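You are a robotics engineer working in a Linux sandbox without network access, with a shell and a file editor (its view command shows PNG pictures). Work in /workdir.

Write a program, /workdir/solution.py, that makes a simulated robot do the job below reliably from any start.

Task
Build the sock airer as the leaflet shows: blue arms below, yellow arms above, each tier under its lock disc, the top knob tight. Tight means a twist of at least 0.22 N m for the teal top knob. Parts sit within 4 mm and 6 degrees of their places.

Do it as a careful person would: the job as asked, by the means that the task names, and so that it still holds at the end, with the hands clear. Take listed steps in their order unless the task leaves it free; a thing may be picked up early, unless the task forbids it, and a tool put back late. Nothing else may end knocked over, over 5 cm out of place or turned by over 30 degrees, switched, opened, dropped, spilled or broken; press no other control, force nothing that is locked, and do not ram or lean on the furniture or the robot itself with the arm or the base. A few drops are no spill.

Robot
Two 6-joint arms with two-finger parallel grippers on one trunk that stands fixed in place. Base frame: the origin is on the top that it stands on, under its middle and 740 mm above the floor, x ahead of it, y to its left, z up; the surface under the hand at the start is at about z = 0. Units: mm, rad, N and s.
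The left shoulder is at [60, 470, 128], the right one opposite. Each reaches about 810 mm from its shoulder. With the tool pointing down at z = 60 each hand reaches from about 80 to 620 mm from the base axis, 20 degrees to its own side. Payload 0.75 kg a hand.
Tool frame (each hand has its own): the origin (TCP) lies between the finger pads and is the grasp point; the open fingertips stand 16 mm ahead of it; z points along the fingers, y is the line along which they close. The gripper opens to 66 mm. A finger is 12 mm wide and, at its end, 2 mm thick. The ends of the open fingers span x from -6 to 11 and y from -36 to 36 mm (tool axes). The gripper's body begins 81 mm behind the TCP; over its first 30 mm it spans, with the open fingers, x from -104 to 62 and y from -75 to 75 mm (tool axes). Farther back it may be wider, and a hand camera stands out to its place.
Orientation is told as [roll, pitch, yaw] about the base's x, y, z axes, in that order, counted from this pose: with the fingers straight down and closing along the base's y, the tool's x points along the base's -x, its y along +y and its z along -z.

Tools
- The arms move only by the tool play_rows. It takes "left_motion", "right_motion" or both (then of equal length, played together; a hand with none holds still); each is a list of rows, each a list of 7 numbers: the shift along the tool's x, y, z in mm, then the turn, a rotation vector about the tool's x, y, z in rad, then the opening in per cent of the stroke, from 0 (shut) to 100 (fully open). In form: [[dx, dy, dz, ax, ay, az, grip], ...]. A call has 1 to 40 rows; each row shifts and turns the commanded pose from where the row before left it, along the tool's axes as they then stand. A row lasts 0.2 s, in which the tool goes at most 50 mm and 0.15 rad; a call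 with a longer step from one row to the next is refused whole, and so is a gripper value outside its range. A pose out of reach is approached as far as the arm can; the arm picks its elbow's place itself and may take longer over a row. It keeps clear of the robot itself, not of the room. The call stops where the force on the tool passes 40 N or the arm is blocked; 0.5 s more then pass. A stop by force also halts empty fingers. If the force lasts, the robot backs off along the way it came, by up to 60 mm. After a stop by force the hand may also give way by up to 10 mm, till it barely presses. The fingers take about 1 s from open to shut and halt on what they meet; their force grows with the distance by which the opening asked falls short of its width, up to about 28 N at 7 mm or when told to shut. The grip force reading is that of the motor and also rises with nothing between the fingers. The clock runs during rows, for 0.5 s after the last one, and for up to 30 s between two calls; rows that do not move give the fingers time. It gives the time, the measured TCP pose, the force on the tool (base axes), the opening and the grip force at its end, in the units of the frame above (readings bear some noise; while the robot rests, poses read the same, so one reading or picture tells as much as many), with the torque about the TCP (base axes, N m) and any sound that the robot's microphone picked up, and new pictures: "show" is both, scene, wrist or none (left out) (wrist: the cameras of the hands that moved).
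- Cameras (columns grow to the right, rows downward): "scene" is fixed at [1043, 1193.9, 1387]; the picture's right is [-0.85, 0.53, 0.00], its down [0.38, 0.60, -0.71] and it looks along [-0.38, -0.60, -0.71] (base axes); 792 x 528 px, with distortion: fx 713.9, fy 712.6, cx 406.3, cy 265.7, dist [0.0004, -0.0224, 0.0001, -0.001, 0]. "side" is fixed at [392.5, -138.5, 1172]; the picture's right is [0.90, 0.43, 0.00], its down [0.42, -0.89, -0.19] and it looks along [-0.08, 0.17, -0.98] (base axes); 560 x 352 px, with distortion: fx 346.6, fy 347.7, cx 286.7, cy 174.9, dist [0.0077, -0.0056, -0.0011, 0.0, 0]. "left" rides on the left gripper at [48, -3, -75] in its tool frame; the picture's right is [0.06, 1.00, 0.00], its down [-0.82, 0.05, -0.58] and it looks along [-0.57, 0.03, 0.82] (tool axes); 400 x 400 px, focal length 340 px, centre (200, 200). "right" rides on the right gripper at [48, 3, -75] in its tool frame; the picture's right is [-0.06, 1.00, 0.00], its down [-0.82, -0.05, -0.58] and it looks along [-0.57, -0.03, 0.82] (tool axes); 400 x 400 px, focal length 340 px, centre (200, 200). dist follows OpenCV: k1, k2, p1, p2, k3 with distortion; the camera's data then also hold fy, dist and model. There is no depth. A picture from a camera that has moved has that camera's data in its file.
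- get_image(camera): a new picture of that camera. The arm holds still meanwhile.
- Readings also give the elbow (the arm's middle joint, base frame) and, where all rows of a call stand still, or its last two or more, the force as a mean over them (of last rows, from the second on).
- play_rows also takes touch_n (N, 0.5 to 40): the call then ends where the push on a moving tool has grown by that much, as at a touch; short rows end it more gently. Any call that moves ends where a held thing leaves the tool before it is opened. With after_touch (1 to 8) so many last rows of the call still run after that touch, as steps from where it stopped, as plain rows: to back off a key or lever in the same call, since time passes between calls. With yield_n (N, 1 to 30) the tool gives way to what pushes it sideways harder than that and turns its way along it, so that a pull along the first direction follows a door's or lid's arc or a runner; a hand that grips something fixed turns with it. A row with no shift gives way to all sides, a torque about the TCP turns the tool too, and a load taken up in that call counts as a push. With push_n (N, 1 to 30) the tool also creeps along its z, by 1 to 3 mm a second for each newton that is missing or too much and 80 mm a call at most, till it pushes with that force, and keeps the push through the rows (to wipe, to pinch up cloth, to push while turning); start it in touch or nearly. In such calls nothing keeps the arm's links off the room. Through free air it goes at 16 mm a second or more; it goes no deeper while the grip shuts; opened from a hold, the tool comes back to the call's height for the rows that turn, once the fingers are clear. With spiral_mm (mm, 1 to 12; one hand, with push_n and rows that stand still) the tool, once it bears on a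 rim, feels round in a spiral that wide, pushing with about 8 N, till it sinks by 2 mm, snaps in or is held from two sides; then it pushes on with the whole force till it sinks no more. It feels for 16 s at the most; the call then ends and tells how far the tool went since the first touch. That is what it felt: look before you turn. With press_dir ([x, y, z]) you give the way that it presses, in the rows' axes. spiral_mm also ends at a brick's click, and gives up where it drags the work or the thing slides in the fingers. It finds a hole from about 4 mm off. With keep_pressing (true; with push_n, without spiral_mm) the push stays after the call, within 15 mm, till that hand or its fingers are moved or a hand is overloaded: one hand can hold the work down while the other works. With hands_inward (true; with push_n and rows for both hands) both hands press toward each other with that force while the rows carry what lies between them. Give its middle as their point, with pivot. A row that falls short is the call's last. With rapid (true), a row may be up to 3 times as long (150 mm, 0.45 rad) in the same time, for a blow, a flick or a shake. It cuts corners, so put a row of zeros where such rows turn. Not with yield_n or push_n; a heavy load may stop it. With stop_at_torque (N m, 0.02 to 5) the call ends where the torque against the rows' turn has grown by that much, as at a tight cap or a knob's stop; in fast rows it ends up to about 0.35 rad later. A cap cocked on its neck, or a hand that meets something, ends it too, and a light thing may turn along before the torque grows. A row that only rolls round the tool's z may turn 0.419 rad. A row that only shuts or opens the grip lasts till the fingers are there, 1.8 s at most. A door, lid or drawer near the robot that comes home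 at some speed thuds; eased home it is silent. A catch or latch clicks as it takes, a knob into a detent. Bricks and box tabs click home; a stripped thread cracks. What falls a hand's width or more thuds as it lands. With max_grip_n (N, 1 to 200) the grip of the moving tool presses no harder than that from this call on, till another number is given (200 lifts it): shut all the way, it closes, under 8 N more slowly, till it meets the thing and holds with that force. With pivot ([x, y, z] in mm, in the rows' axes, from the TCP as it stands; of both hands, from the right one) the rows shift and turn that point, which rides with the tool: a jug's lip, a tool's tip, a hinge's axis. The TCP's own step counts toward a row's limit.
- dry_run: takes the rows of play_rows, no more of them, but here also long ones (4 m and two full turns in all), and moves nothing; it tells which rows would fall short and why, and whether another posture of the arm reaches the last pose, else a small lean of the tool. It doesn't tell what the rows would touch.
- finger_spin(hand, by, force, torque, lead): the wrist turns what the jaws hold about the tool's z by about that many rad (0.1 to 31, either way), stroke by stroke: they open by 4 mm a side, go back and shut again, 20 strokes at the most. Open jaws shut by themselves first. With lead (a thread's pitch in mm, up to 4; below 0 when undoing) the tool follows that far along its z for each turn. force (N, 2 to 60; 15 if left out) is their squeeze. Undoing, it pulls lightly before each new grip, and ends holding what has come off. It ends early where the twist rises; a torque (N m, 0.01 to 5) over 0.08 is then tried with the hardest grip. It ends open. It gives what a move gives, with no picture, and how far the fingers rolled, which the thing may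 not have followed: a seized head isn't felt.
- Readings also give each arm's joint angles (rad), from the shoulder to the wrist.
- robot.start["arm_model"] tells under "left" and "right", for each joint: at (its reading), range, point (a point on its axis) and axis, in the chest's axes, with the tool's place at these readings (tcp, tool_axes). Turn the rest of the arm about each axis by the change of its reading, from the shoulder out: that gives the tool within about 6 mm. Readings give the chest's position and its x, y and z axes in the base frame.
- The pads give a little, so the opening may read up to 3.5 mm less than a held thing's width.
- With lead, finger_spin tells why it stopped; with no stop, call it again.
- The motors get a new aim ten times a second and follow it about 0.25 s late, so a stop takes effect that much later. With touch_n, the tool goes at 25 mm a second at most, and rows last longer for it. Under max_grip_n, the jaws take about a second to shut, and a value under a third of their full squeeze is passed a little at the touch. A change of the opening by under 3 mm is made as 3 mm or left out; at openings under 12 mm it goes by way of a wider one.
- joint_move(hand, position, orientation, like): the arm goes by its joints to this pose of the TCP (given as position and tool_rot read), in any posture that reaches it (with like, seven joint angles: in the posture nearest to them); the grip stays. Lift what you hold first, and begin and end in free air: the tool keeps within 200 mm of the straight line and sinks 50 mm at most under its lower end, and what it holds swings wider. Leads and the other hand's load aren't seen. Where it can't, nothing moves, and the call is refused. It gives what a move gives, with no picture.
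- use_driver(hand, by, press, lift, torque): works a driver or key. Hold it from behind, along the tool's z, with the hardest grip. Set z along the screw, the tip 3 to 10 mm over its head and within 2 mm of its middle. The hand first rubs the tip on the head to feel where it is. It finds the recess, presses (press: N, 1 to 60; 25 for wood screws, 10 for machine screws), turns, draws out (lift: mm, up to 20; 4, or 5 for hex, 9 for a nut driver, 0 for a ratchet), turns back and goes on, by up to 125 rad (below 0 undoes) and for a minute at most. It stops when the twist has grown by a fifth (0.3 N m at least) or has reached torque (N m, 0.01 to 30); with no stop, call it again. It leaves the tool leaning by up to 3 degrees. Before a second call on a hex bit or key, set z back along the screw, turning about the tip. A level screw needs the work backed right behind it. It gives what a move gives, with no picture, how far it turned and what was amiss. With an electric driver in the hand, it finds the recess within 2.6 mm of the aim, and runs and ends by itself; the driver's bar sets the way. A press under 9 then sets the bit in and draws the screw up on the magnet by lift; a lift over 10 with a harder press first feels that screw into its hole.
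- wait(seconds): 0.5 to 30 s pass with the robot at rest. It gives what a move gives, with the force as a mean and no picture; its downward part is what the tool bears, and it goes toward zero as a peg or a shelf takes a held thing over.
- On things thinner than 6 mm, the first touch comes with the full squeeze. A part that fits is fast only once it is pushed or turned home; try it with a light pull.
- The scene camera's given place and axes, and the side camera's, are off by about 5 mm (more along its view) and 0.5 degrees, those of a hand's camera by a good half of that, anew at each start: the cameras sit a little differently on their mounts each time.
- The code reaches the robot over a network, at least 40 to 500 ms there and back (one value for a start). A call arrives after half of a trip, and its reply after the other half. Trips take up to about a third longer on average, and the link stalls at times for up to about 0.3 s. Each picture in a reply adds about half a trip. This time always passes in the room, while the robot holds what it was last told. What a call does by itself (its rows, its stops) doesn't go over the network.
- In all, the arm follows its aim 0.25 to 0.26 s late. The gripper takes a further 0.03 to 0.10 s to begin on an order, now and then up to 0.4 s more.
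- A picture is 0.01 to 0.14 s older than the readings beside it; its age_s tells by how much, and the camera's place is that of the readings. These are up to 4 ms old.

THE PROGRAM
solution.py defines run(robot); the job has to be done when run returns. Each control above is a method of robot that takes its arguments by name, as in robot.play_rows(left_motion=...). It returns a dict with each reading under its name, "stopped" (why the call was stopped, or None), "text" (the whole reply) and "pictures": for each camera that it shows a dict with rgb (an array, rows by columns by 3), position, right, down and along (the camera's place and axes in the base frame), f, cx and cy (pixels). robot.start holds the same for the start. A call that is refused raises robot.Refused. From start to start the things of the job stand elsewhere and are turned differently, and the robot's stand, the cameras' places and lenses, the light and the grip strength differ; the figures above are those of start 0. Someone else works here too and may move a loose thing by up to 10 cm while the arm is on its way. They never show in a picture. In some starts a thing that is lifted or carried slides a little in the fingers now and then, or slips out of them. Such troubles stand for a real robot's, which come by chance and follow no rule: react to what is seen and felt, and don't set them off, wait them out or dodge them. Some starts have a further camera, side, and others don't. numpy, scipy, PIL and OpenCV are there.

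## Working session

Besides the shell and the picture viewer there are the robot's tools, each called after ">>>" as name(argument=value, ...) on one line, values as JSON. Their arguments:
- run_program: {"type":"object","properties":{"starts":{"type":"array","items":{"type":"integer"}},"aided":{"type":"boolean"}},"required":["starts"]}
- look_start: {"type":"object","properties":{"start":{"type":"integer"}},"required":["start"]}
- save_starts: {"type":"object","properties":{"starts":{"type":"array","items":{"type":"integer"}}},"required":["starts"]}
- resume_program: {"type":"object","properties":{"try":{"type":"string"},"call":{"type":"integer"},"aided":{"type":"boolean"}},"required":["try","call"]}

Start 0 reads:
time_s: 0.0
left_position: [344.2, 464.6, 242.7]
left_tool_rot: [0.0, 0.012, -0.002]
left_force: [-0.3, 0.2, 0.3]
left_ft_torque: [-0.02, 0.03, 0.03]
left_grip_width: 66.0
left_finger_force: 0.0
left_joint angles: [0.019, -0.239, 0.0, 1.78, 0.0, 1.614, 0.016]
left_elbow: [47.1, 470.0, 434.0]
right_position: [288.9, -0.6, 214.0]
right_tool_rot: [-0.016, 0.009, 0.004]
right_force: [-0.3, 0.7, 0.7]
right_ft_torque: [-0.04, -0.01, -0.01]
right_grip_width: 66.0
right_finger_force: 0.0
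right_joint angles: [1.117, 0.723, 0.0, 0.508, 0.002, 1.929, 1.114]
right_elbow: [165.8, -252.1, 313.9]
chest position: [-0.0, 0.0, 128.1]
chest axes: [[1.0, -0.0004, 0.0], [0.0004, 1.0, 0.0], [0.0, 0.0, 1.0]]
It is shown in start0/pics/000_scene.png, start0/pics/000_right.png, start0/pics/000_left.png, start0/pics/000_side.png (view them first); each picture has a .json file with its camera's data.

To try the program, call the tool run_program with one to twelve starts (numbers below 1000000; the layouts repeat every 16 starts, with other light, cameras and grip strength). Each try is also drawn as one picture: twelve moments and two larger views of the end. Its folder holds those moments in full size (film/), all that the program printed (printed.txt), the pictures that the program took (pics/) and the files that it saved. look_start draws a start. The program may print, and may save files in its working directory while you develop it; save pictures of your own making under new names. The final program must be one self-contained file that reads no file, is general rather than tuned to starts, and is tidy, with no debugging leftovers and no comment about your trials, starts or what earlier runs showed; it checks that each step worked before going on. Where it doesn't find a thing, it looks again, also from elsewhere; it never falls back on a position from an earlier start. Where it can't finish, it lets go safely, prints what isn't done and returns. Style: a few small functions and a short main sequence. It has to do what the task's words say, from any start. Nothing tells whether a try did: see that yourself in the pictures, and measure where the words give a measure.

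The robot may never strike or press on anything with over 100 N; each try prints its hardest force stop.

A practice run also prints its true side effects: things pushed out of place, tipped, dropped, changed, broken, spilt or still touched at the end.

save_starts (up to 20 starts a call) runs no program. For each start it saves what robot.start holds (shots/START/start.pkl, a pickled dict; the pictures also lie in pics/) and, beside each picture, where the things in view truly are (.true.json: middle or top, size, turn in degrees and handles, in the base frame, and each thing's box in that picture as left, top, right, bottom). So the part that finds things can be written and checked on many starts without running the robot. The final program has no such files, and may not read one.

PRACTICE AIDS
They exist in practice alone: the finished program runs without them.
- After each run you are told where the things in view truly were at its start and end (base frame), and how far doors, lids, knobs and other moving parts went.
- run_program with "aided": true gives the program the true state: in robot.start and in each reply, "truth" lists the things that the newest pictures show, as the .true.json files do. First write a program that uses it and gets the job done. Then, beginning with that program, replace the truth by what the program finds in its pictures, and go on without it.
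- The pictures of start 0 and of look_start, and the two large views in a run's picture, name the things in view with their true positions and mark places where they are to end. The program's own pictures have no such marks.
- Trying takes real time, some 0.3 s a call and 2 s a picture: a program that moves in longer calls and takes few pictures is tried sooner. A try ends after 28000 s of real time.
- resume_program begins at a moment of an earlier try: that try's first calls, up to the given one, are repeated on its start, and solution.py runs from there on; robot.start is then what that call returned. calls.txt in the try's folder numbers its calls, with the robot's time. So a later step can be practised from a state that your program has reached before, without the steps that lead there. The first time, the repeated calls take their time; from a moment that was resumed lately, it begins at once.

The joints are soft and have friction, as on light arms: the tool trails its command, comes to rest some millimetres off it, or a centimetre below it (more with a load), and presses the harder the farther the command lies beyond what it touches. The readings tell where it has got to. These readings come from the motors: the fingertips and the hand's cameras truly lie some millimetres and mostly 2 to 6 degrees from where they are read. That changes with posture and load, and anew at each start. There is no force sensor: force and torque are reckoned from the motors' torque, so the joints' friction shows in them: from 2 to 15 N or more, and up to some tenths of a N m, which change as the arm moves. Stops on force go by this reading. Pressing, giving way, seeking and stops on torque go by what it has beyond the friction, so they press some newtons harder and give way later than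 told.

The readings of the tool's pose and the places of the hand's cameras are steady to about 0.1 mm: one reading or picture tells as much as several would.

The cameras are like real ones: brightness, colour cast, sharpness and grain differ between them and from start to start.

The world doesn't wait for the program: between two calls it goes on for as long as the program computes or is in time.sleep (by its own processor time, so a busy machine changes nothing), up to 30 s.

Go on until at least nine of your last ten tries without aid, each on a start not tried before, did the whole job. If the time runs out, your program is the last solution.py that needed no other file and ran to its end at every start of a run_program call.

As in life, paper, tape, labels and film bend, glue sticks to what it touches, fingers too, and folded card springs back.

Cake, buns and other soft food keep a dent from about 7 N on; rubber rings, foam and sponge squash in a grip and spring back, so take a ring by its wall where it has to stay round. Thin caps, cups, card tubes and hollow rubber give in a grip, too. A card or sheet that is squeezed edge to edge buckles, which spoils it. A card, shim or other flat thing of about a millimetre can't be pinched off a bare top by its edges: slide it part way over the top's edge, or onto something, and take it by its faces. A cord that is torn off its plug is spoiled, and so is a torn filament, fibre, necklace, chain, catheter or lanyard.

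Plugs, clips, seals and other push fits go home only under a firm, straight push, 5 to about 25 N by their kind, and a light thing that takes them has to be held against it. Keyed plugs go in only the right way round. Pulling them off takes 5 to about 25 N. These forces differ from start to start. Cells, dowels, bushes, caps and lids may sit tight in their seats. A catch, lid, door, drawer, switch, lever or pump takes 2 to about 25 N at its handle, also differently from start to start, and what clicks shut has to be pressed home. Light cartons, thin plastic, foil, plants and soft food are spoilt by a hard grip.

```bash
cd /workdir; ls -laR . | head -50; nproc; free -g; python3 -c "import numpy, scipy, cv2, PIL; print(numpy.__version__, scipy.__version__, cv2.__version__, PIL.__version__)"; python3 --version
```

```text
.:
total 16
drwxr-xr-x  4 agent agent 4096 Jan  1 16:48 .
drwxr-xr-x 22 root  root  4096 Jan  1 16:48 ..
drwxr-xr-x  2 agent agent 4096 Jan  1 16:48 pics
drwxr-xr-x  3 agent agent 4096 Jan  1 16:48 start0

./pics:
total 8
drwxr-xr-x 2 agent agent 4096 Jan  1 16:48 .
drwxr-xr-x 4 agent agent 4096 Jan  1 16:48 ..

./start0:
total 12
drwxr-xr-x 3 agent agent 4096 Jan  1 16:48 .
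drwxr-xr-x 4 agent agent 4096 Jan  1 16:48 ..
drwxr-xr-x 2 agent agent 4096 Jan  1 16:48 pics

./start0/pics:
total 1376
drwxr-xr-x 2 agent agent   4096 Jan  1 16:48 .
drwxr-xr-x 3 agent agent   4096 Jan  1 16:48 ..
-rw-r--r-- 1 agent agent    196 Jan  1  1970 000_left.json
-rw-r--r-- 1 agent agent 193261 Jan  1  1970 000_left.png
-rw-r--r-- 1 agent agent    195 Jan  1  1970 000_right.json
-rw-r--r-- 1 agent agent 215807 Jan  1  1970 000_right.png
-rw-r--r-- 1 agent agent    275 Jan  1  1970 000_scene.json
-rw-r--r-- 1 agent agent 651395 Jan  1  1970 000_scene.png
-rw-r--r-- 1 agent agent    271 Jan  1  1970 000_side.json
-rw-r--r-- 1 agent agent 314743 Jan  1  1970 000_side.png
2
               total        used        free      shared  buff/cache   available
Mem:               3           0           3           0           0           3
Swap:              0           0           0
2.3.5 1.16.1 4.12.0 12.3.0
Python 3.13.15
```

View /workdir/start0/pics/000_scene.png

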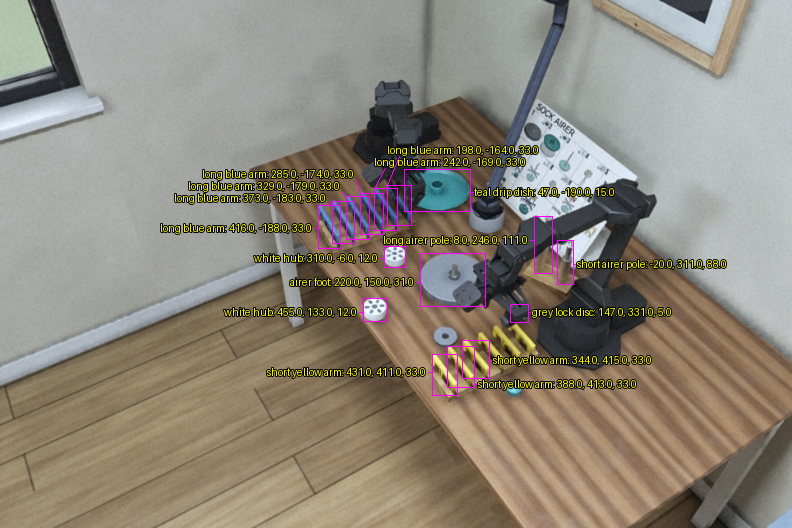

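View /workdir/start0/pics/000_right.png

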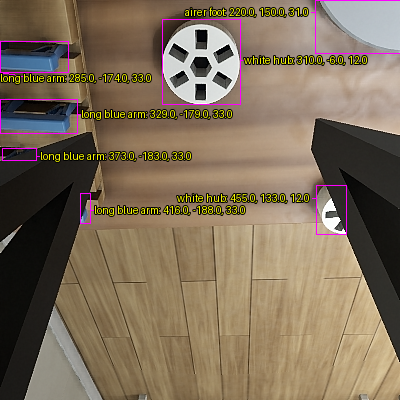

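View /workdir/start0/pics/000_left.png

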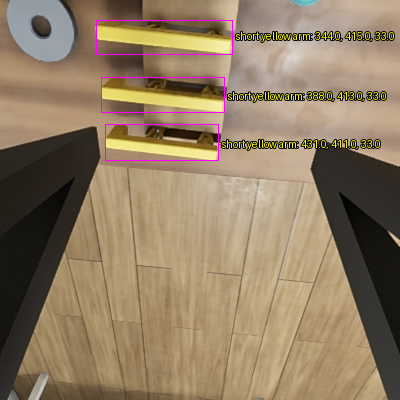

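View /workdir/start0/pics/000_side.png

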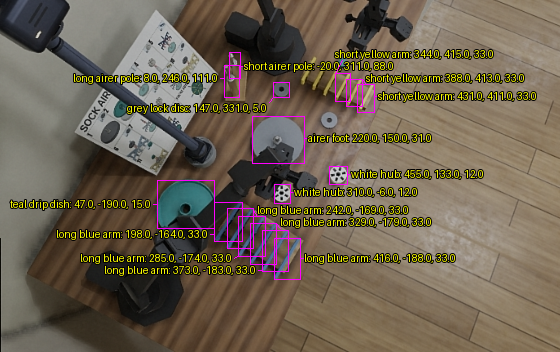

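>>> save_starts(starts=[0,1,2,3,4,5,6,7,8,9,10,11,12,13,14,15])

```text
shots/0: start.pkl, pics/000_scene.true.json, pics/000_right.true.json, pics/000_left.true.json, pics/000_side.true.json
shots/1: start.pkl, pics/000_scene.true.json, pics/000_right.true.json, pics/000_left.true.json, pics/000_side.true.json
shots/2: start.pkl, pics/000_scene.true.json, pics/000_right.true.json, pics/000_left.true.json, pics/000_side.true.json
shots/3: start.pkl, pics/000_scene.true.json, pics/000_right.true.json, pics/000_left.true.json, pics/000_side.true.json
shots/4: start.pkl, pics/000_scene.true.json, pics/000_right.true.json, pics/000_left.true.json, pics/000_side.true.json
shots/5: start.pkl, pics/000_scene.true.json, pics/000_right.true.json, pics/000_left.true.json, pics/000_side.true.json
shots/6: start.pkl, pics/000_scene.true.json, pics/000_right.true.json, pics/000_left.true.json, pics/000_side.true.json
shots/7: start.pkl, pics/000_scene.true.json, pics/000_right.true.json, pics/000_left.true.json, pics/000_side.true.json
shots/8: start.pkl, pics/000_scene.true.json, pics/000_right.true.json, pics/000_left.true.json, pics/000_side.true.json
shots/9: start.pkl, pics/000_scene.true.json, pics/000_right.true.json, pics/000_left.true.json, pics/000_side.true.json
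shots/10: start.pkl, pics/000_scene.true.json, pics/000_right.true.json, pics/000_left.true.json, pics/000_side.true.json
shots/11: start.pkl, pics/000_scene.true.json, pics/000_right.true.json, pics/000_left.true.json, pics/000_side.true.json
shots/12: start.pkl, pics/000_scene.true.json, pics/000_right.true.json, pics/000_left.true.json, pics/000_side.true.json
shots/13: start.pkl, pics/000_scene.true.json, pics/000_right.true.json, pics/000_left.true.json, pics/000_side.true.json
shots/14: start.pkl, pics/000_scene.true.json, pics/000_right.true.json, pics/000_left.true.json, pics/000_side.true.json
shots/15: start.pkl, pics/000_scene.true.json, pics/000_right.true.json, pics/000_left.true.json, pics/000_side.true.json
```

```bash
cd /workdir; cat start0/pics/*.json
```

```text
{"position": [298.3, 461.2, 319.4], "right": [-0.0574, 0.9983, -0.0006], "down": [0.8243, 0.0478, 0.5641], "along": [0.5632, 0.0319, -0.8257], "f": 340.5, "cx": 200.0, "cy": 200.0, "age_s": 0.051}{"position": [242.4, 3.2, 289.6], "right": [0.0572, 0.9983, -0.0174], "down": [0.8216, -0.0372, 0.5687], "along": [0.5671, -0.0469, -0.8223], "f": 340.5, "cx": 200.0, "cy": 200.0, "age_s": 0.022}{"position": [1043.0, 1193.9, 1387.0], "right": [-0.8467, 0.5321, 0.0], "down": [0.377, 0.5998, -0.7058], "along": [-0.3756, -0.5976, -0.7084], "f": 713.9, "cx": 406.3, "cy": 265.7, "fy": 712.6, "dist": [0.0004, -0.0224, 0.0001, -0.001, 0], "model": "radial", "age_s": 0.017}{"position": [392.5, -138.5, 1172.0], "right": [0.9027, 0.4304, 0.0], "down": [0.4226, -0.8864, -0.1889], "along": [-0.0813, 0.1705, -0.982], "f": 346.6, "cx": 286.7, "cy": 174.9, "fy": 347.7, "dist": [0.0077, -0.0056, -0.0011, 0.0, 0], "model": "radial", "age_s": 0.024}
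```

```bash
cd /workdir; ls shots/0/pics; cat shots/0/pics/000_scene.true.json; echo; python3 -c "
import pickle
d=pickle.load(open('shots/0/start.pkl','rb'))
for k,v in d.items():
    if k=='pictures':
        for c,p in v.items(): print(c,{a:(b.shape if a=='rgb' else b) for a,b in p.items()})
    else: print(k,repr(v))
"
```

```text
000_left.json
000_left.png
000_left.true.json
000_right.json
000_right.png
000_right.true.json
000_scene.json
000_scene.png
000_scene.true.json
000_side.json
000_side.png
000_side.true.json
{"time_s": 0.0, "things": [{"name": "airer foot", "centre": [220.0, 150.0, 31.0], "size": [180.0, 180.0, 62.0], "yaw": 90.0, "tilt": 0, "foot_top_z": [0.0, 62.0], "box": [420, 253, 485, 306]}, {"name": "teal drip dish", "centre": [47.0, -190.0, 15.0], "size": [200.0, 200.0, 30.0], "yaw": -97.0, "tilt": 0, "foot_top_z": [0.0, 30.0], "box": [404, 169, 470, 211]}, {"name": "long airer pole", "centre": [8.0, 246.0, 111.0], "size": [26.0, 26.0, 189.0], "yaw": 113.0, "tilt": 0, "foot_top_z": [16.0, 205.0], "box": [534, 216, 552, 273]}, {"name": "white hub", "centre": [310.0, -6.0, 12.0], "size": [57.0, 57.0, 24.0], "yaw": 55.0, "tilt": 0, "foot_top_z": [0.0, 24.0], "box": [384, 246, 405, 267]}, {"name": "long blue arm", "centre": [416.0, -188.0, 33.0], "size": [144.0, 10.0, 54.0], "yaw": 84.0, "tilt": 0, "foot_top_z": [6.0, 60.0], "box": [318, 205, 340, 248]}, {"name": "long blue arm", "centre": [373.0, -183.0, 33.0], "size": [144.0, 10.0, 54.0], "yaw": 84.0, "tilt": 0, "foot_top_z": [6.0, 60.0], "box": [332, 201, 354, 243]}, {"name": "long blue arm", "centre": [329.0, -179.0, 33.0], "size": [144.0, 10.0, 54.0], "yaw": 84.0, "tilt": 0, "foot_top_z": [6.0, 60.0], "box": [346, 196, 369, 239]}, {"name": "long blue arm", "centre": [285.0, -174.0, 33.0], "size":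 [144.0, 10.0, 54.0], "yaw": 84.0, "tilt": 0, "foot_top_z": [6.0, 60.0], "box": [360, 193, 383, 234]}, {"name": "long blue arm", "centre": [242.0, -169.0, 33.0], "size": [144.0, 10.0, 54.0], "yaw": 84.0, "tilt": 0, "foot_top_z": [6.0, 60.0], "box": [374, 188, 397, 230]}, {"name": "long blue arm", "centre": [198.0, -164.0, 33.0], "size": [144.0, 10.0, 54.0], "yaw": 84.0, "tilt": 0, "foot_top_z": [6.0, 60.0], "box": [387, 185, 411, 225]}, {"name": "grey lock disc", "centre": [147.0, 331.0, 5.0], "size": [58.0, 58.0, 10.0], "yaw": -111.0, "tilt": 0, "foot_top_z": [0.0, 10.0], "box": [510, 304, 528, 322]}, {"name": "short airer pole", "centre": [-20.0, 311.0, 88.0], "size": [26.0, 26.0, 143.0], "yaw": 113.0, "tilt": 0, "foot_top_z": [16.0, 159.0], "box": [557, 240, 573, 284]}, {"name": "white hub", "centre": [455.0, 133.0, 12.0], "size": [57.0, 57.0, 24.0], "yaw": -144.0, "tilt": 0, "foot_top_z": [0.0, 24.0], "box": [363, 298, 387, 321]}, {"name": "short yellow arm", "centre": [431.0, 411.0, 33.0], "size": [98.0, 10.0, 54.0], "yaw": 88.0, "tilt": 0, "foot_top_z": [6.0, 60.0], "box": [432, 354, 457, 395]}, {"name": "short yellow arm", "centre": [388.0, 413.0, 33.0], "size": [98.0, 10.0, 54.0], "yaw": 88.0, "tilt": 0, "foot_top_z": [6.0, 60.0], "box": [447, 346, 474, 387]}, {"name": "short yellow arm", "centre": [344.0, 415.0, 33.0], "size": [98.0, 10.0, 54.0], "yaw": 88.0, "tilt": 0, "foot_top_z": [6.0, 60.0], "box": [462, 340, 489, 378]}]}
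stopped None
text 'time_s: 0.0\nleft_position: [344.2, 464.6, 242.7]\nleft_tool_rot: [0.0, 0.012, -0.002]\nleft_force: [-0.3, 0.2, 0.3]\nleft_ft_torque: [-0.02, 0.03, 0.03]\nleft_grip_width: 66.0\nleft_finger_force: 0.0\nleft_joint angles: [0.019, -0.239, 0.0, 1.78, 0.0, 1.614, 0.016]\nleft_elbow: [47.1, 470.0, 434.0]\nright_position: [288.9, -0.6, 214.0]\nright_tool_rot: [-0.016, 0.009, 0.004]\nright_force: [-0.3, 0.7, 0.7]\nright_ft_torque: [-0.04, -0.01, -0.01]\nright_grip_width: 66.0\nright_finger_force: 0.0\nright_joint angles: [1.117, 0.723, 0.0, 0.508, 0.002, 1.929, 1.114]\nright_elbow: [165.8, -252.1, 313.9]\nchest position: [-0.0, 0.0, 128.1]\nchest axes: [[1.0, -0.0004, 0.0], [0.0004, 1.0, 0.0], [0.0, 0.0, 1.0]]'
time_s 0.0
left_position [344.2, 464.6, 242.7]
left_tool_rot [0.0, 0.012, -0.002]
left_force [-0.3, 0.2, 0.3]
left_ft_torque [-0.02, 0.03, 0.03]
left_grip_width 66.0
left_finger_force 0.0
left_joint angles [0.019, -0.239, 0.0, 1.78, 0.0, 1.614, 0.016]
left_elbow [47.1, 470.0, 434.0]
right_position [288.9, -0.6, 214.0]
right_tool_rot [-0.016, 0.009, 0.004]
right_force [-0.3, 0.7, 0.7]
right_ft_torque [-0.04, -0.01, -0.01]
right_grip_width 66.0
right_finger_force 0.0
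right_joint angles [1.117, 0.723, 0.0, 0.508, 0.002, 1.929, 1.114]
right_elbow [165.8, -252.1, 313.9]
chest position [-0.0, 0.0, 128.1]
chest axes [[1.0, -0.0004, 0.0], [0.0004, 1.0, 0.0], [0.0, 0.0, 1.0]]
scene {'position': array([1043. , 1193.9, 1387. ]), 'right': array([-0.8467,  0.5321,  0.    ]), 'down': array([ 0.377 ,  0.5998, -0.7058]), 'along': array([-0.3756, -0.5976, -0.7084]), 'f': 713.9, 'cx': 406.3, 'cy': 265.7, 'fy': 712.6, 'dist': array([ 0.0004, -0.0224,  0.0001, -0.001 ,  0.    ]), 'model': 'radial', 'age_s': 0.017, 'rgb': (528, 792, 3)}
right {'position': array([242.4,   3.2, 289.6]), 'right': array([ 0.0572,  0.9983, -0.0174]), 'down': array([ 0.8216, -0.0372,  0.5687]), 'along': array([ 0.5671, -0.0469, -0.8223]), 'f': 340.5, 'cx': 200.0, 'cy': 200.0, 'age_s': 0.022, 'rgb': (400, 400, 3)}
left {'position': array([298.3, 461.2, 319.4]), 'right': array([-5.740e-02,  9.983e-01, -6.000e-04]), 'down': array([0.8243, 0.0478, 0.5641]), 'along': array([ 0.5632,  0.0319, -0.8257]), 'f': 340.5, 'cx': 200.0, 'cy': 200.0, 'age_s': 0.051, 'rgb': (400, 400, 3)}
side {'position': array([ 392.5, -138.5, 1172. ]), 'right': array([0.9027, 0.4304, 0.    ]), 'down': array([ 0.4226, -0.8864, -0.1889]), 'along': array([-0.0813,  0.1705, -0.982 ]), 'f': 346.6, 'cx': 286.7, 'cy': 174.9, 'fy': 347.7, 'dist': array([ 0.0077, -0.0056, -0.0011,  0.    ,  0.    ]), 'model': 'radial', 'age_s': 0.024, 'rgb': (352, 560, 3)}
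arm_model {'left': {'at': [0.0185, -0.23894, 0.0, 1.77989, 0.00017, 1.61373, 0.01641], 'range': [[-3.05433, 3.05433], [-1.81514, 1.22173], [0.0, 0.0], [0.03491, 3.10669], [-3.05433, 3.05433], [-1.8326, 2.19911], [-3.05433, 3.05433]], 'point': [[60.0, 470.0, -48.0], [60.0, 470.0, 0.0], [60.0, 470.0, 0.0], [46.9, 470.2, 305.6], [246.7, 466.5, 311.6], [346.7, 464.7, 314.6], [345.3, 464.7, 209.8]], 'axis': [[0.0, 0.0, -1.0], [0.0185, 0.9998, 0.0], [0.0, 0.0, 0.0], [0.0185, 0.9998, 0.0], [-0.9994, 0.0185, -0.0299], [0.0185, 0.9998, -0.0002], [0.013, 0.0, 0.9999]], 'slides': [False, False, False, False, False, False, False], 'tcp': [344.2, 464.7, 114.8], 'tool_axes': [[-0.9999, 0.0014, 0.0122], [0.0014, 1.0, 0.0], [-0.0122, 0.0, -0.9999]]}, 'right': {'at': [1.11719, 0.72257, 0.0, 0.50859, 0.00105, 1.92824, 1.11335], 'range': [[-3.05433, 3.05433], [-1.81514, 1.22173], [0.0, 0.0], [0.03491, 3.10669], [-3.05433, 3.05433], [-1.8326, 2.19911], [-3.05433, 3.05433]], 'point': [[60.0, -470.0, -48.0], [60.0, -470.0, 0.0], [60.0, -470.0, 0.0], [166.5, -251.5, 185.7], [249.2, -82.0, 252.3], [290.5, 2.7, 285.6], [289.6, 1.1, 180.9]], 'axis': [[0.0, 0.0, 1.0], [-0.8989, 0.4382, 0.0], [0.0, 0.0, 0.0], [-0.8989, 0.4382, 0.0], [0.4132, 0.8475, 0.3331], [-0.899, 0.4379, 0.001], [-0.0086, -0.0155, -0.9998]], 'slides': [False, False, False, False, False, False, False], 'tcp': [288.8, -0.4, 85.9], 'tool_axes': [[-1.0, -0.0034, 0.0079], [-0.0035, 0.9999, -0.0155], [-0.0078, -0.0155, -0.9998]]}}
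```

```bash
cd /workdir; mkdir -p tmp; python3 -c "
import cv2,numpy as np
im=cv2.imread('shots/0/pics/000_scene.png')
c=im[70:430,290:680]
cv2.imwrite('tmp/a.png',cv2.resize(c,None,fx=3.5,fy=3.5,interpolation=cv2.INTER_CUBIC))
"
```

```text
(no output)
```

View /workdir/tmp/a.png

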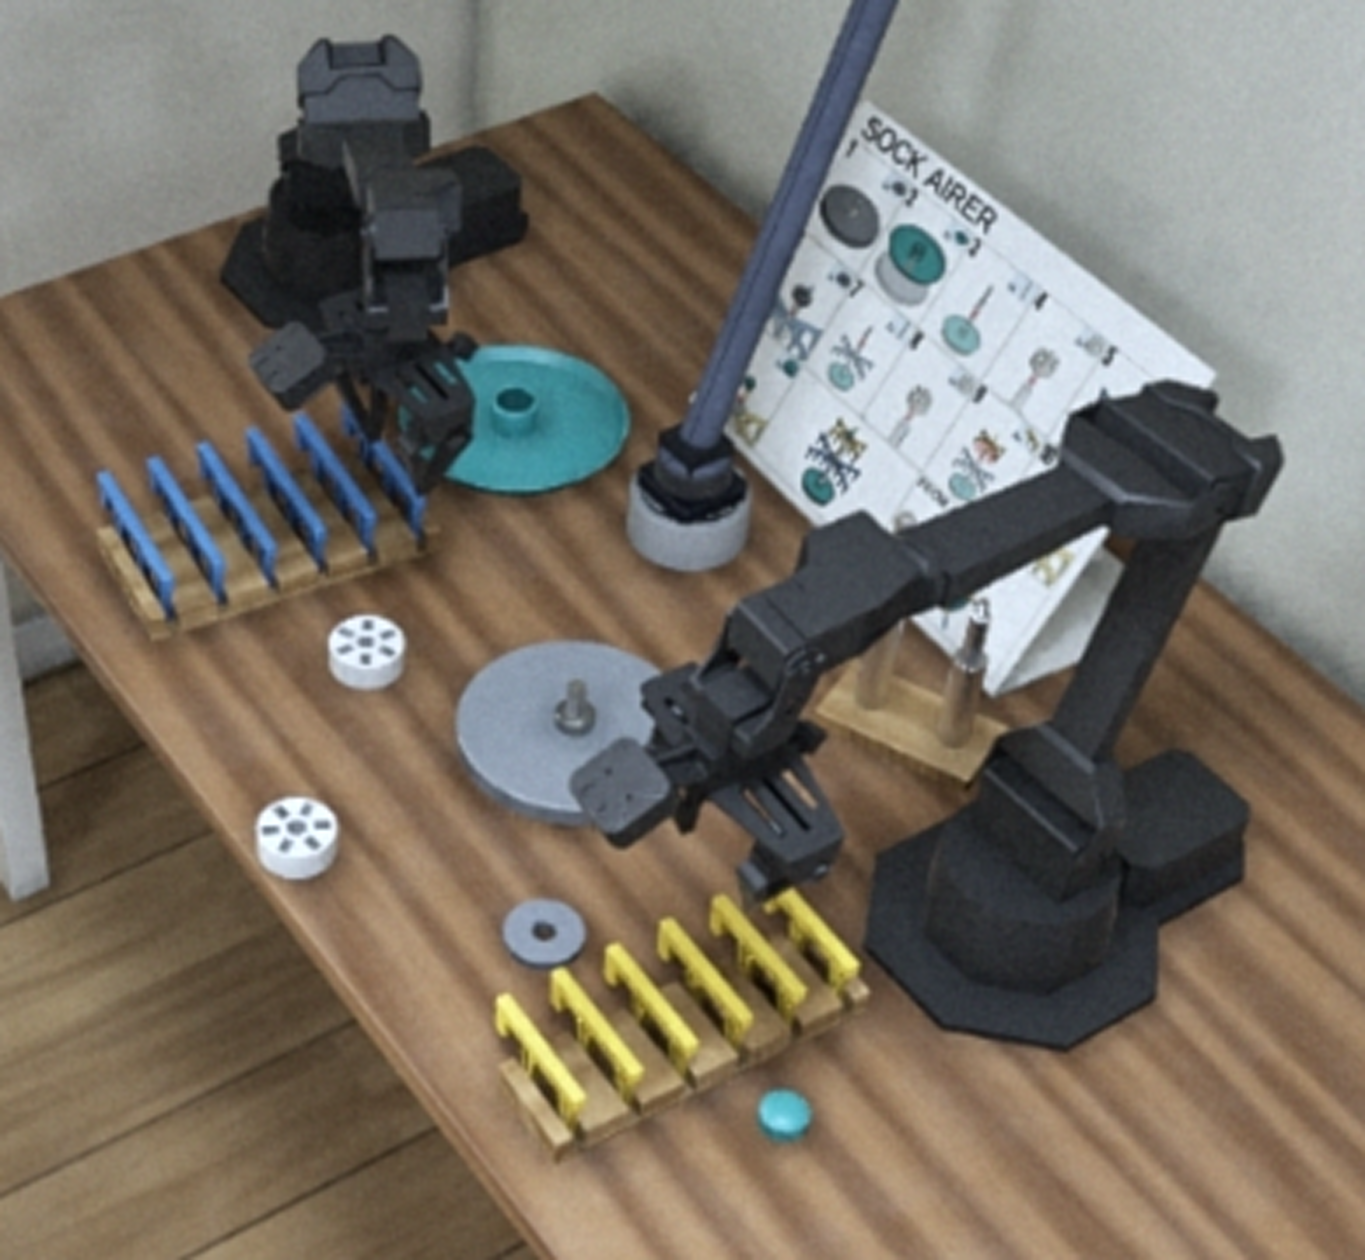

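```bash
cd /workdir; python3 -c "
import cv2,numpy as np
for k in range(4):
    ims=[cv2.imread(f'shots/{i}/pics/000_scene.png') for i in range(4*k,4*k+4)]
    print([i.shape for i in ims])
    ims=[cv2.resize(i,(792,528)) for i in ims]
    cv2.imwrite(f'tmp/m{k}.png',np.vstack([np.hstack(ims[:2]),np.hstack(ims[2:])]))
"
python3 -c "
import json,glob,pickle
for i in range(16):
    seen={}
    for f in glob.glob(f'shots/{i}/pics/*.true.json'):
        for t in json.load(open(f))['things']:
            seen[(t['name'],tuple(t['centre']))]=t
    d=pickle.load(open(f'shots/{i}/start.pkl','rb'))
    print('START',i,d['left_position'],d['right_position'],d['chest position'],d['chest axes'][0],d['pictures']['scene']['position'], d['pictures'].get('side',{}).get('position'))
    for k in sorted(seen): print('   ',k,seen[k]['size'],seen[k]['yaw'],seen[k]['tilt'])
" > tmp/all.txt; head -100 tmp/all.txt; grep START tmp/all.txt
```

```text
[(528, 792, 3), (528, 792, 3), (528, 792, 3), (528, 792, 3)]
[(528, 792, 3), (528, 792, 3), (528, 792, 3), (528, 792, 3)]
[(528, 792, 3), (528, 792, 3), (528, 792, 3), (528, 792, 3)]
[(528, 792, 3), (528, 792, 3), (528, 792, 3), (528, 792, 3)]
START 0 [344.2, 464.6, 242.7] [288.9, -0.6, 214.0] [-0.0, 0.0, 128.1] [1.0, -0.0004, 0.0] [1043.  1193.9 1387. ] [ 392.5 -138.5 1172. ]
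    ('airer foot', (220.0, 150.0, 31.0)) [180.0, 180.0, 62.0] 90.0 0
    ('grey lock disc', (147.0, 331.0, 5.0)) [58.0, 58.0, 10.0] -111.0 0
    ('long airer pole', (8.0, 246.0, 111.0)) [26.0, 26.0, 189.0] 113.0 0
    ('long blue arm', (198.0, -164.0, 33.0)) [144.0, 10.0, 54.0] 84.0 0
    ('long blue arm', (242.0, -169.0, 33.0)) [144.0, 10.0, 54.0] 84.0 0
    ('long blue arm', (285.0, -174.0, 33.0)) [144.0, 10.0, 54.0] 84.0 0
    ('long blue arm', (329.0, -179.0, 33.0)) [144.0, 10.0, 54.0] 84.0 0
    ('long blue arm', (373.0, -183.0, 33.0)) [144.0, 10.0, 54.0] 84.0 0
    ('long blue arm', (416.0, -188.0, 33.0)) [144.0, 10.0, 54.0] 84.0 0
    ('short airer pole', (-20.0, 311.0, 88.0)) [26.0, 26.0, 143.0] 113.0 0
    ('short yellow arm', (344.0, 415.0, 33.0)) [98.0, 10.0, 54.0] 88.0 0
    ('short yellow arm', (388.0, 413.0, 33.0)) [98.0, 10.0, 54.0] 88.0 0
    ('short yellow arm', (431.0, 411.0, 33.0)) [98.0, 10.0, 54.0] 88.0 0
    ('teal drip dish', (47.0, -190.0, 15.0)) [200.0, 200.0, 30.0] -97.0 0
    ('white hub', (310.0, -6.0, 12.0)) [57.0, 57.0, 24.0] 55.0 0
    ('white hub', (455.0, 133.0, 12.0)) [57.0, 57.0, 24.0] -144.0 0
START 1 [321.8, 144.6, 215.7] [277.5, -78.8, 252.4] [0.1, 0.1, 127.9] [1.0, -0.0004, 0.0] [623.3 512.7 925.1] [ 482.8 -182.2 1469.4]
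    ('airer foot', (179.0, 46.0, 31.0)) [180.0, 180.0, 62.0] 78.0 0
    ('grey lock disc', (157.0, 233.0, 5.0)) [58.0, 58.0, 10.0] 23.0 0
    ('long airer pole', (6.0, 212.0, 111.0)) [26.0, 26.0, 189.0] 58.0 0
    ('long blue arm', (198.0, -283.0, 33.0)) [144.0, 10.0, 54.0] 82.0 0
    ('long blue arm', (242.0, -289.0, 33.0)) [144.0, 10.0, 54.0] 82.0 0
    ('long blue arm', (285.0, -295.0, 33.0)) [144.0, 10.0, 54.0] 82.0 0
    ('long blue arm', (329.0, -301.0, 33.0)) [144.0, 10.0, 54.0] 82.0 0
    ('long blue arm', (373.0, -307.0, 33.0)) [144.0, 10.0, 54.0] 82.0 0
    ('long blue arm', (416.0, -313.0, 33.0)) [144.0, 10.0, 54.0] 82.0 0
    ('short airer pole', (43.0, 272.0, 88.0)) [26.0, 26.0, 143.0] 58.0 0
    ('short yellow arm', (358.0, 334.0, 33.0)) [98.0, 10.0, 54.0] 92.0 0
    ('short yellow arm', (402.0, 335.0, 33.0)) [98.0, 10.0, 54.0] 92.0 0
    ('short yellow arm', (446.0, 337.0, 33.0)) [98.0, 10.0, 54.0] 92.0 0
    ('teal drip dish', (19.0, -203.0, 15.0)) [200.0, 200.0, 30.0] 94.0 0
    ('white hub', (385.0, 109.0, 12.0)) [57.0, 57.0, 24.0] 62.0 0
    ('white hub', (396.0, 1.0, 12.0)) [57.0, 57.0, 24.0] 166.0 0
START 2 [343.8, 75.5, 215.7] [292.6, -198.4, 300.4] [-0.0, 0.1, 127.9] [1.0, -0.0004, 0.0] [ 593.5 -520.1  973.2] [ 715.2   31.9 1454.7]
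    ('airer foot', (176.0, 24.0, 31.0)) [180.0, 180.0, 62.0] 177.0 0
    ('grey lock disc', (264.0, -171.0, 5.0)) [58.0, 58.0, 10.0] 141.0 0
    ('long airer pole', (79.0, 231.0, 111.0)) [26.0, 26.0, 189.0] 106.0 0
    ('long blue arm', (249.0, -317.0, 33.0)) [144.0, 10.0, 54.0] 82.0 0
    ('long blue arm', (293.0, -323.0, 33.0)) [144.0, 10.0, 54.0] 82.0 0
    ('long blue arm', (337.0, -329.0, 33.0)) [144.0, 10.0, 54.0] 82.0 0
    ('long blue arm', (380.0, -335.0, 33.0)) [144.0, 10.0, 54.0] 82.0 0
    ('long blue arm', (424.0, -340.0, 33.0)) [144.0, 10.0, 54.0] 82.0 0
    ('long blue arm', (467.0, -346.0, 33.0)) [144.0, 10.0, 54.0] 82.0 0
    ('short airer pole', (59.0, 298.0, 88.0)) [26.0, 26.0, 143.0] 106.0 0
    ('short yellow arm', (358.0, 321.0, 33.0)) [98.0, 10.0, 54.0] 117.0 0
    ('short yellow arm', (398.0, 341.0, 33.0)) [98.0, 10.0, 54.0] 117.0 0
    ('short yellow arm', (437.0, 361.0, 33.0)) [98.0, 10.0, 54.0] 117.0 0
    ('teal drip dish', (81.0, -254.0, 15.0)) [200.0, 200.0, 30.0] 86.0 0
    ('white hub', (452.0, -123.0, 12.0)) [57.0, 57.0, 24.0] -20.0 0
    ('white hub', (490.0, 13.0, 12.0)) [57.0, 57.0, 24.0] 8.0 0
START 3 [320.3, 147.3, 216.7] [340.5, -92.1, 215.6] [-0.2, 0.1, 127.9] [1.0, -0.0004, 0.0] [ 787.4 -797.  1025.2] [ 457.2  -17.  1461.4]
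    ('airer foot', (222.0, 1.0, 31.0)) [180.0, 180.0, 62.0] 180.0 0
    ('grey lock disc', (365.0, 53.0, 5.0)) [58.0, 58.0, 10.0] 77.0 0
    ('long airer pole', (-16.0, 110.0, 111.0)) [26.0, 26.0, 189.0] 75.0 0
    ('long blue arm', (176.0, -291.0, 33.0)) [144.0, 10.0, 54.0] 112.0 0
    ('long blue arm', (217.0, -274.0, 33.0)) [144.0, 10.0, 54.0] 112.0 0
    ('long blue arm', (258.0, -258.0, 33.0)) [144.0, 10.0, 54.0] 112.0 0
    ('long blue arm', (299.0, -242.0, 33.0)) [144.0, 10.0, 54.0] 112.0 0
    ('long blue arm', (339.0, -225.0, 33.0)) [144.0, 10.0, 54.0] 112.0 0
    ('long blue arm', (380.0, -209.0, 33.0)) [144.0, 10.0, 54.0] 112.0 0
    ('short airer pole', (2.0, 178.0, 88.0)) [26.0, 26.0, 143.0] 75.0 0
    ('short yellow arm', (233.0, 333.0, 33.0)) [98.0, 10.0, 54.0] 107.0 0
    ('short yellow arm', (276.0, 345.0, 33.0)) [98.0, 10.0, 54.0] 107.0 0
    ('short yellow arm', (318.0, 358.0, 33.0)) [98.0, 10.0, 54.0] 107.0 0
    ('teal drip dish', (-1.0, -184.0, 15.0)) [200.0, 200.0, 30.0] 82.0 0
    ('white hub', (375.0, -45.0, 12.0)) [57.0, 57.0, 24.0] 153.0 0
    ('white hub', (378.0, 150.0, 12.0)) [57.0, 57.0, 24.0] 62.0 0
START 4 [358.2, 214.0, 216.9] [343.0, -82.6, 215.2] [-0.1, -0.0, 128.0] [1.0, -0.0004, 0.0] [ 664.2 -458.3 1037.9] [ 572.8  188.7 1185.6]
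    ('airer foot', (252.0, -30.0, 31.0)) [180.0, 180.0, 62.0] -97.0 0
    ('grey lock disc', (248.0, 134.0, 5.0)) [58.0, 58.0, 10.0] 118.0 0
    ('long airer pole', (-25.0, 230.0, 111.0)) [26.0, 26.0, 189.0] 56.0 0
    ('long blue arm', (229.0, -302.0, 33.0)) [144.0, 10.0, 54.0] 108.0 0
    ('long blue arm', (271.0, -288.0, 33.0)) [144.0, 10.0, 54.0] 108.0 0
    ('long blue arm', (312.0, -275.0, 33.0)) [144.0, 10.0, 54.0] 108.0 0
    ('long blue arm', (354.0, -261.0, 33.0)) [144.0, 10.0, 54.0] 108.0 0
    ('long blue arm', (396.0, -248.0, 33.0)) [144.0, 10.0, 54.0] 108.0 0
    ('long blue arm', (438.0, -234.0, 33.0)) [144.0, 10.0, 54.0] 108.0 0
    ('short airer pole', (15.0, 288.0, 88.0)) [26.0, 26.0, 143.0] 56.0 0
    ('short yellow arm', (289.0, 369.0, 33.0)) [98.0, 10.0, 54.0] 108.0 0
    ('short yellow arm', (331.0, 383.0, 33.0)) [98.0, 10.0, 54.0] 108.0 0
    ('short yellow arm', (373.0, 397.0, 33.0)) [98.0, 10.0, 54.0] 108.0 0
    ('teal drip dish', (-34.0, -266.0, 15.0)) [200.0, 200.0, 30.0] 16.0 0
    ('white hub', (419.0, 151.0, 12.0)) [57.0, 57.0, 24.0] 116.0 0
    ('white hub', (427.0, -36.0, 12.0)) [57.0, 57.0, 24.0] 179.0 0
START 5 [322.7, 142.4, 215.2] [320.0, -149.5, 267.8] [0.1, 0.0, 128.1] [1.0, -0.0004, 0.0] [1063.1 -905.2  846.8] [ 450.4  274.6 1165.4]
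    ('airer foot', (233.0, 62.0, 31.0)) [180.0, 180.0, 62.0] 92.0 0
    ('grey lock disc', (388.0, 123.0, 5.0)) [58.0, 58.0, 10.0] 36.0 0
    ('long airer pole', (75.0, 166.0, 111.0)) [26.0, 26.0, 189.0] 118.0 0
    ('long blue arm', (230.0, -254.0, 33.0)) [144.0, 10.0, 54.0] 88.0 0
    ('long blue arm', (274.0, -256.0, 33.0)) [144.0, 10.0, 54.0] 88.0 0
    ('long blue arm', (318.0, -258.0, 33.0)) [144.0, 10.0, 54.0] 88.0 0
    ('long blue arm', (362.0, -259.0, 33.0)) [144.0, 10.0, 54.0] 88.0 0
    ('long blue arm', (406.0, -261.0, 33.0)) [144.0, 10.0, 54.0] 88.0 0
    ('long blue arm', (450.0, -263.0, 33.0)) [144.0, 10.0, 54.0] 88.0 0
    ('short airer pole', (42.0, 228.0, 88.0)) [26.0, 26.0, 143.0] 118.0 0
    ('short yellow arm', (352.0, 349.0, 33.0)) [98.0, 10.0, 54.0] 81.0 0
    ('short yellow arm', (396.0, 343.0, 33.0)) [98.0, 10.0, 54.0] 81.0 0
    ('short yellow arm', (439.0, 336.0, 33.0)) [98.0, 10.0, 54.0] 81.0 0
    ('teal drip dish', (38.0, -234.0, 15.0)) [200.0, 200.0, 30.0] 69.0 0
START 0 [344.2, 464.6, 242.7] [288.9, -0.6, 214.0] [-0.0, 0.0, 128.1] [1.0, -0.0004, 0.0] [1043.  1193.9 1387. ] [ 392.5 -138.5 1172. ]
START 1 [321.8, 144.6, 215.7] [277.5, -78.8, 252.4] [0.1, 0.1, 127.9] [1.0, -0.0004, 0.0] [623.3 512.7 925.1] [ 482.8 -182.2 1469.4]
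START 2 [343.8, 75.5, 215.7] [292.6, -198.4, 300.4] [-0.0, 0.1, 127.9] [1.0, -0.0004, 0.0] [ 593.5 -520.1  973.2] [ 715.2   31.9 1454.7]
START 3 [320.3, 147.3, 216.7] [340.5, -92.1, 215.6] [-0.2, 0.1, 127.9] [1.0, -0.0004, 0.0] [ 787.4 -797.  1025.2] [ 457.2  -17.  1461.4]
START 4 [358.2, 214.0, 216.9] [343.0, -82.6, 215.2] [-0.1, -0.0, 128.0] [1.0, -0.0004, 0.0] [ 664.2 -458.3 1037.9] [ 572.8  188.7 1185.6]
START 5 [322.7, 142.4, 215.2] [320.0, -149.5, 267.8] [0.1, 0.0, 128.1] [1.0, -0.0004, 0.0] [1063.1 -905.2  846.8] [ 450.4  274.6 1165.4]
START 6 [321.8, 143.4, 216.6] [337.9, -101.4, 215.9] [-0.1, -0.1, 128.0] [1.0, -0.0004, 0.0] [874.  606.7 720.2] [ 742.1  192.3 1440.1]
START 7 [318.7, 151.4, 285.2] [323.6, -139.3, 215.4] [0.1, -0.0, 128.1] [1.0, -0.0004, 0.0] [ 601.5 -495.9  960.6] [ 504.4  -58.6 1514.2]
START 8 [303.1, 181.8, 254.2] [344.9, -73.8, 214.4] [0.1, 0.1, 128.2] [1.0, -0.0004, 0.0] [654.4 852.5 702.8] [ 586.    74.4 1141.1]
START 9 [335.4, 106.9, 215.0] [374.2, -259.5, 252.3] [-0.0, 0.1, 128.0] [1.0, -0.0004, 0.0] [ 952.1  692.9 1546.8] [ 280.2   81.1 1124.4]
START 10 [354.4, 220.7, 244.6] [326.5, -132.4, 215.5] [-0.1, 0.0, 128.2] [1.0, -0.0004, 0.0] [ 771.5 -815.2 1047.2] [ 546.5 -348.4 1402.8]
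START 11 [365.1, 201.7, 215.5] [335.4, -108.7, 215.1] [0.2, -0.1, 128.1] [1.0, -0.0004, 0.0] [ 414.5 -572.3  926.2] [ 696.9  189.3 1434. ]
START 12 [325.5, 134.8, 215.5] [276.8, -81.1, 261.8] [-0.0, -0.0, 128.1] [1.0, -0.0004, 0.0] [ 738.1 -695.4  738.1] [ 595.2   65.3 1470.1]
START 13 [351.1, 227.0, 247.3] [340.0, -92.3, 215.0] [0.1, -0.1, 128.0] [1.0, -0.0004, 0.0] [722.2 616.9 737.5] [ 364.7 -203.4 1092.7]
START 14 [343.9, 78.9, 251.6] [294.9, -194.6, 286.0] [-0.0, 0.1, 127.7] [1.0, -0.0004, 0.0] [ 350.2 -586.7  968.9] [ 714.3 -299.7 1406.5]
START 15 [301.7, 183.0, 240.5] [345.9, -68.5, 214.5] [-0.1, -0.0, 127.9] [1.0, -0.0004, 0.0] [ 426.8 -550.9  965.9] [ 758.4  128.9 1427.9]
```

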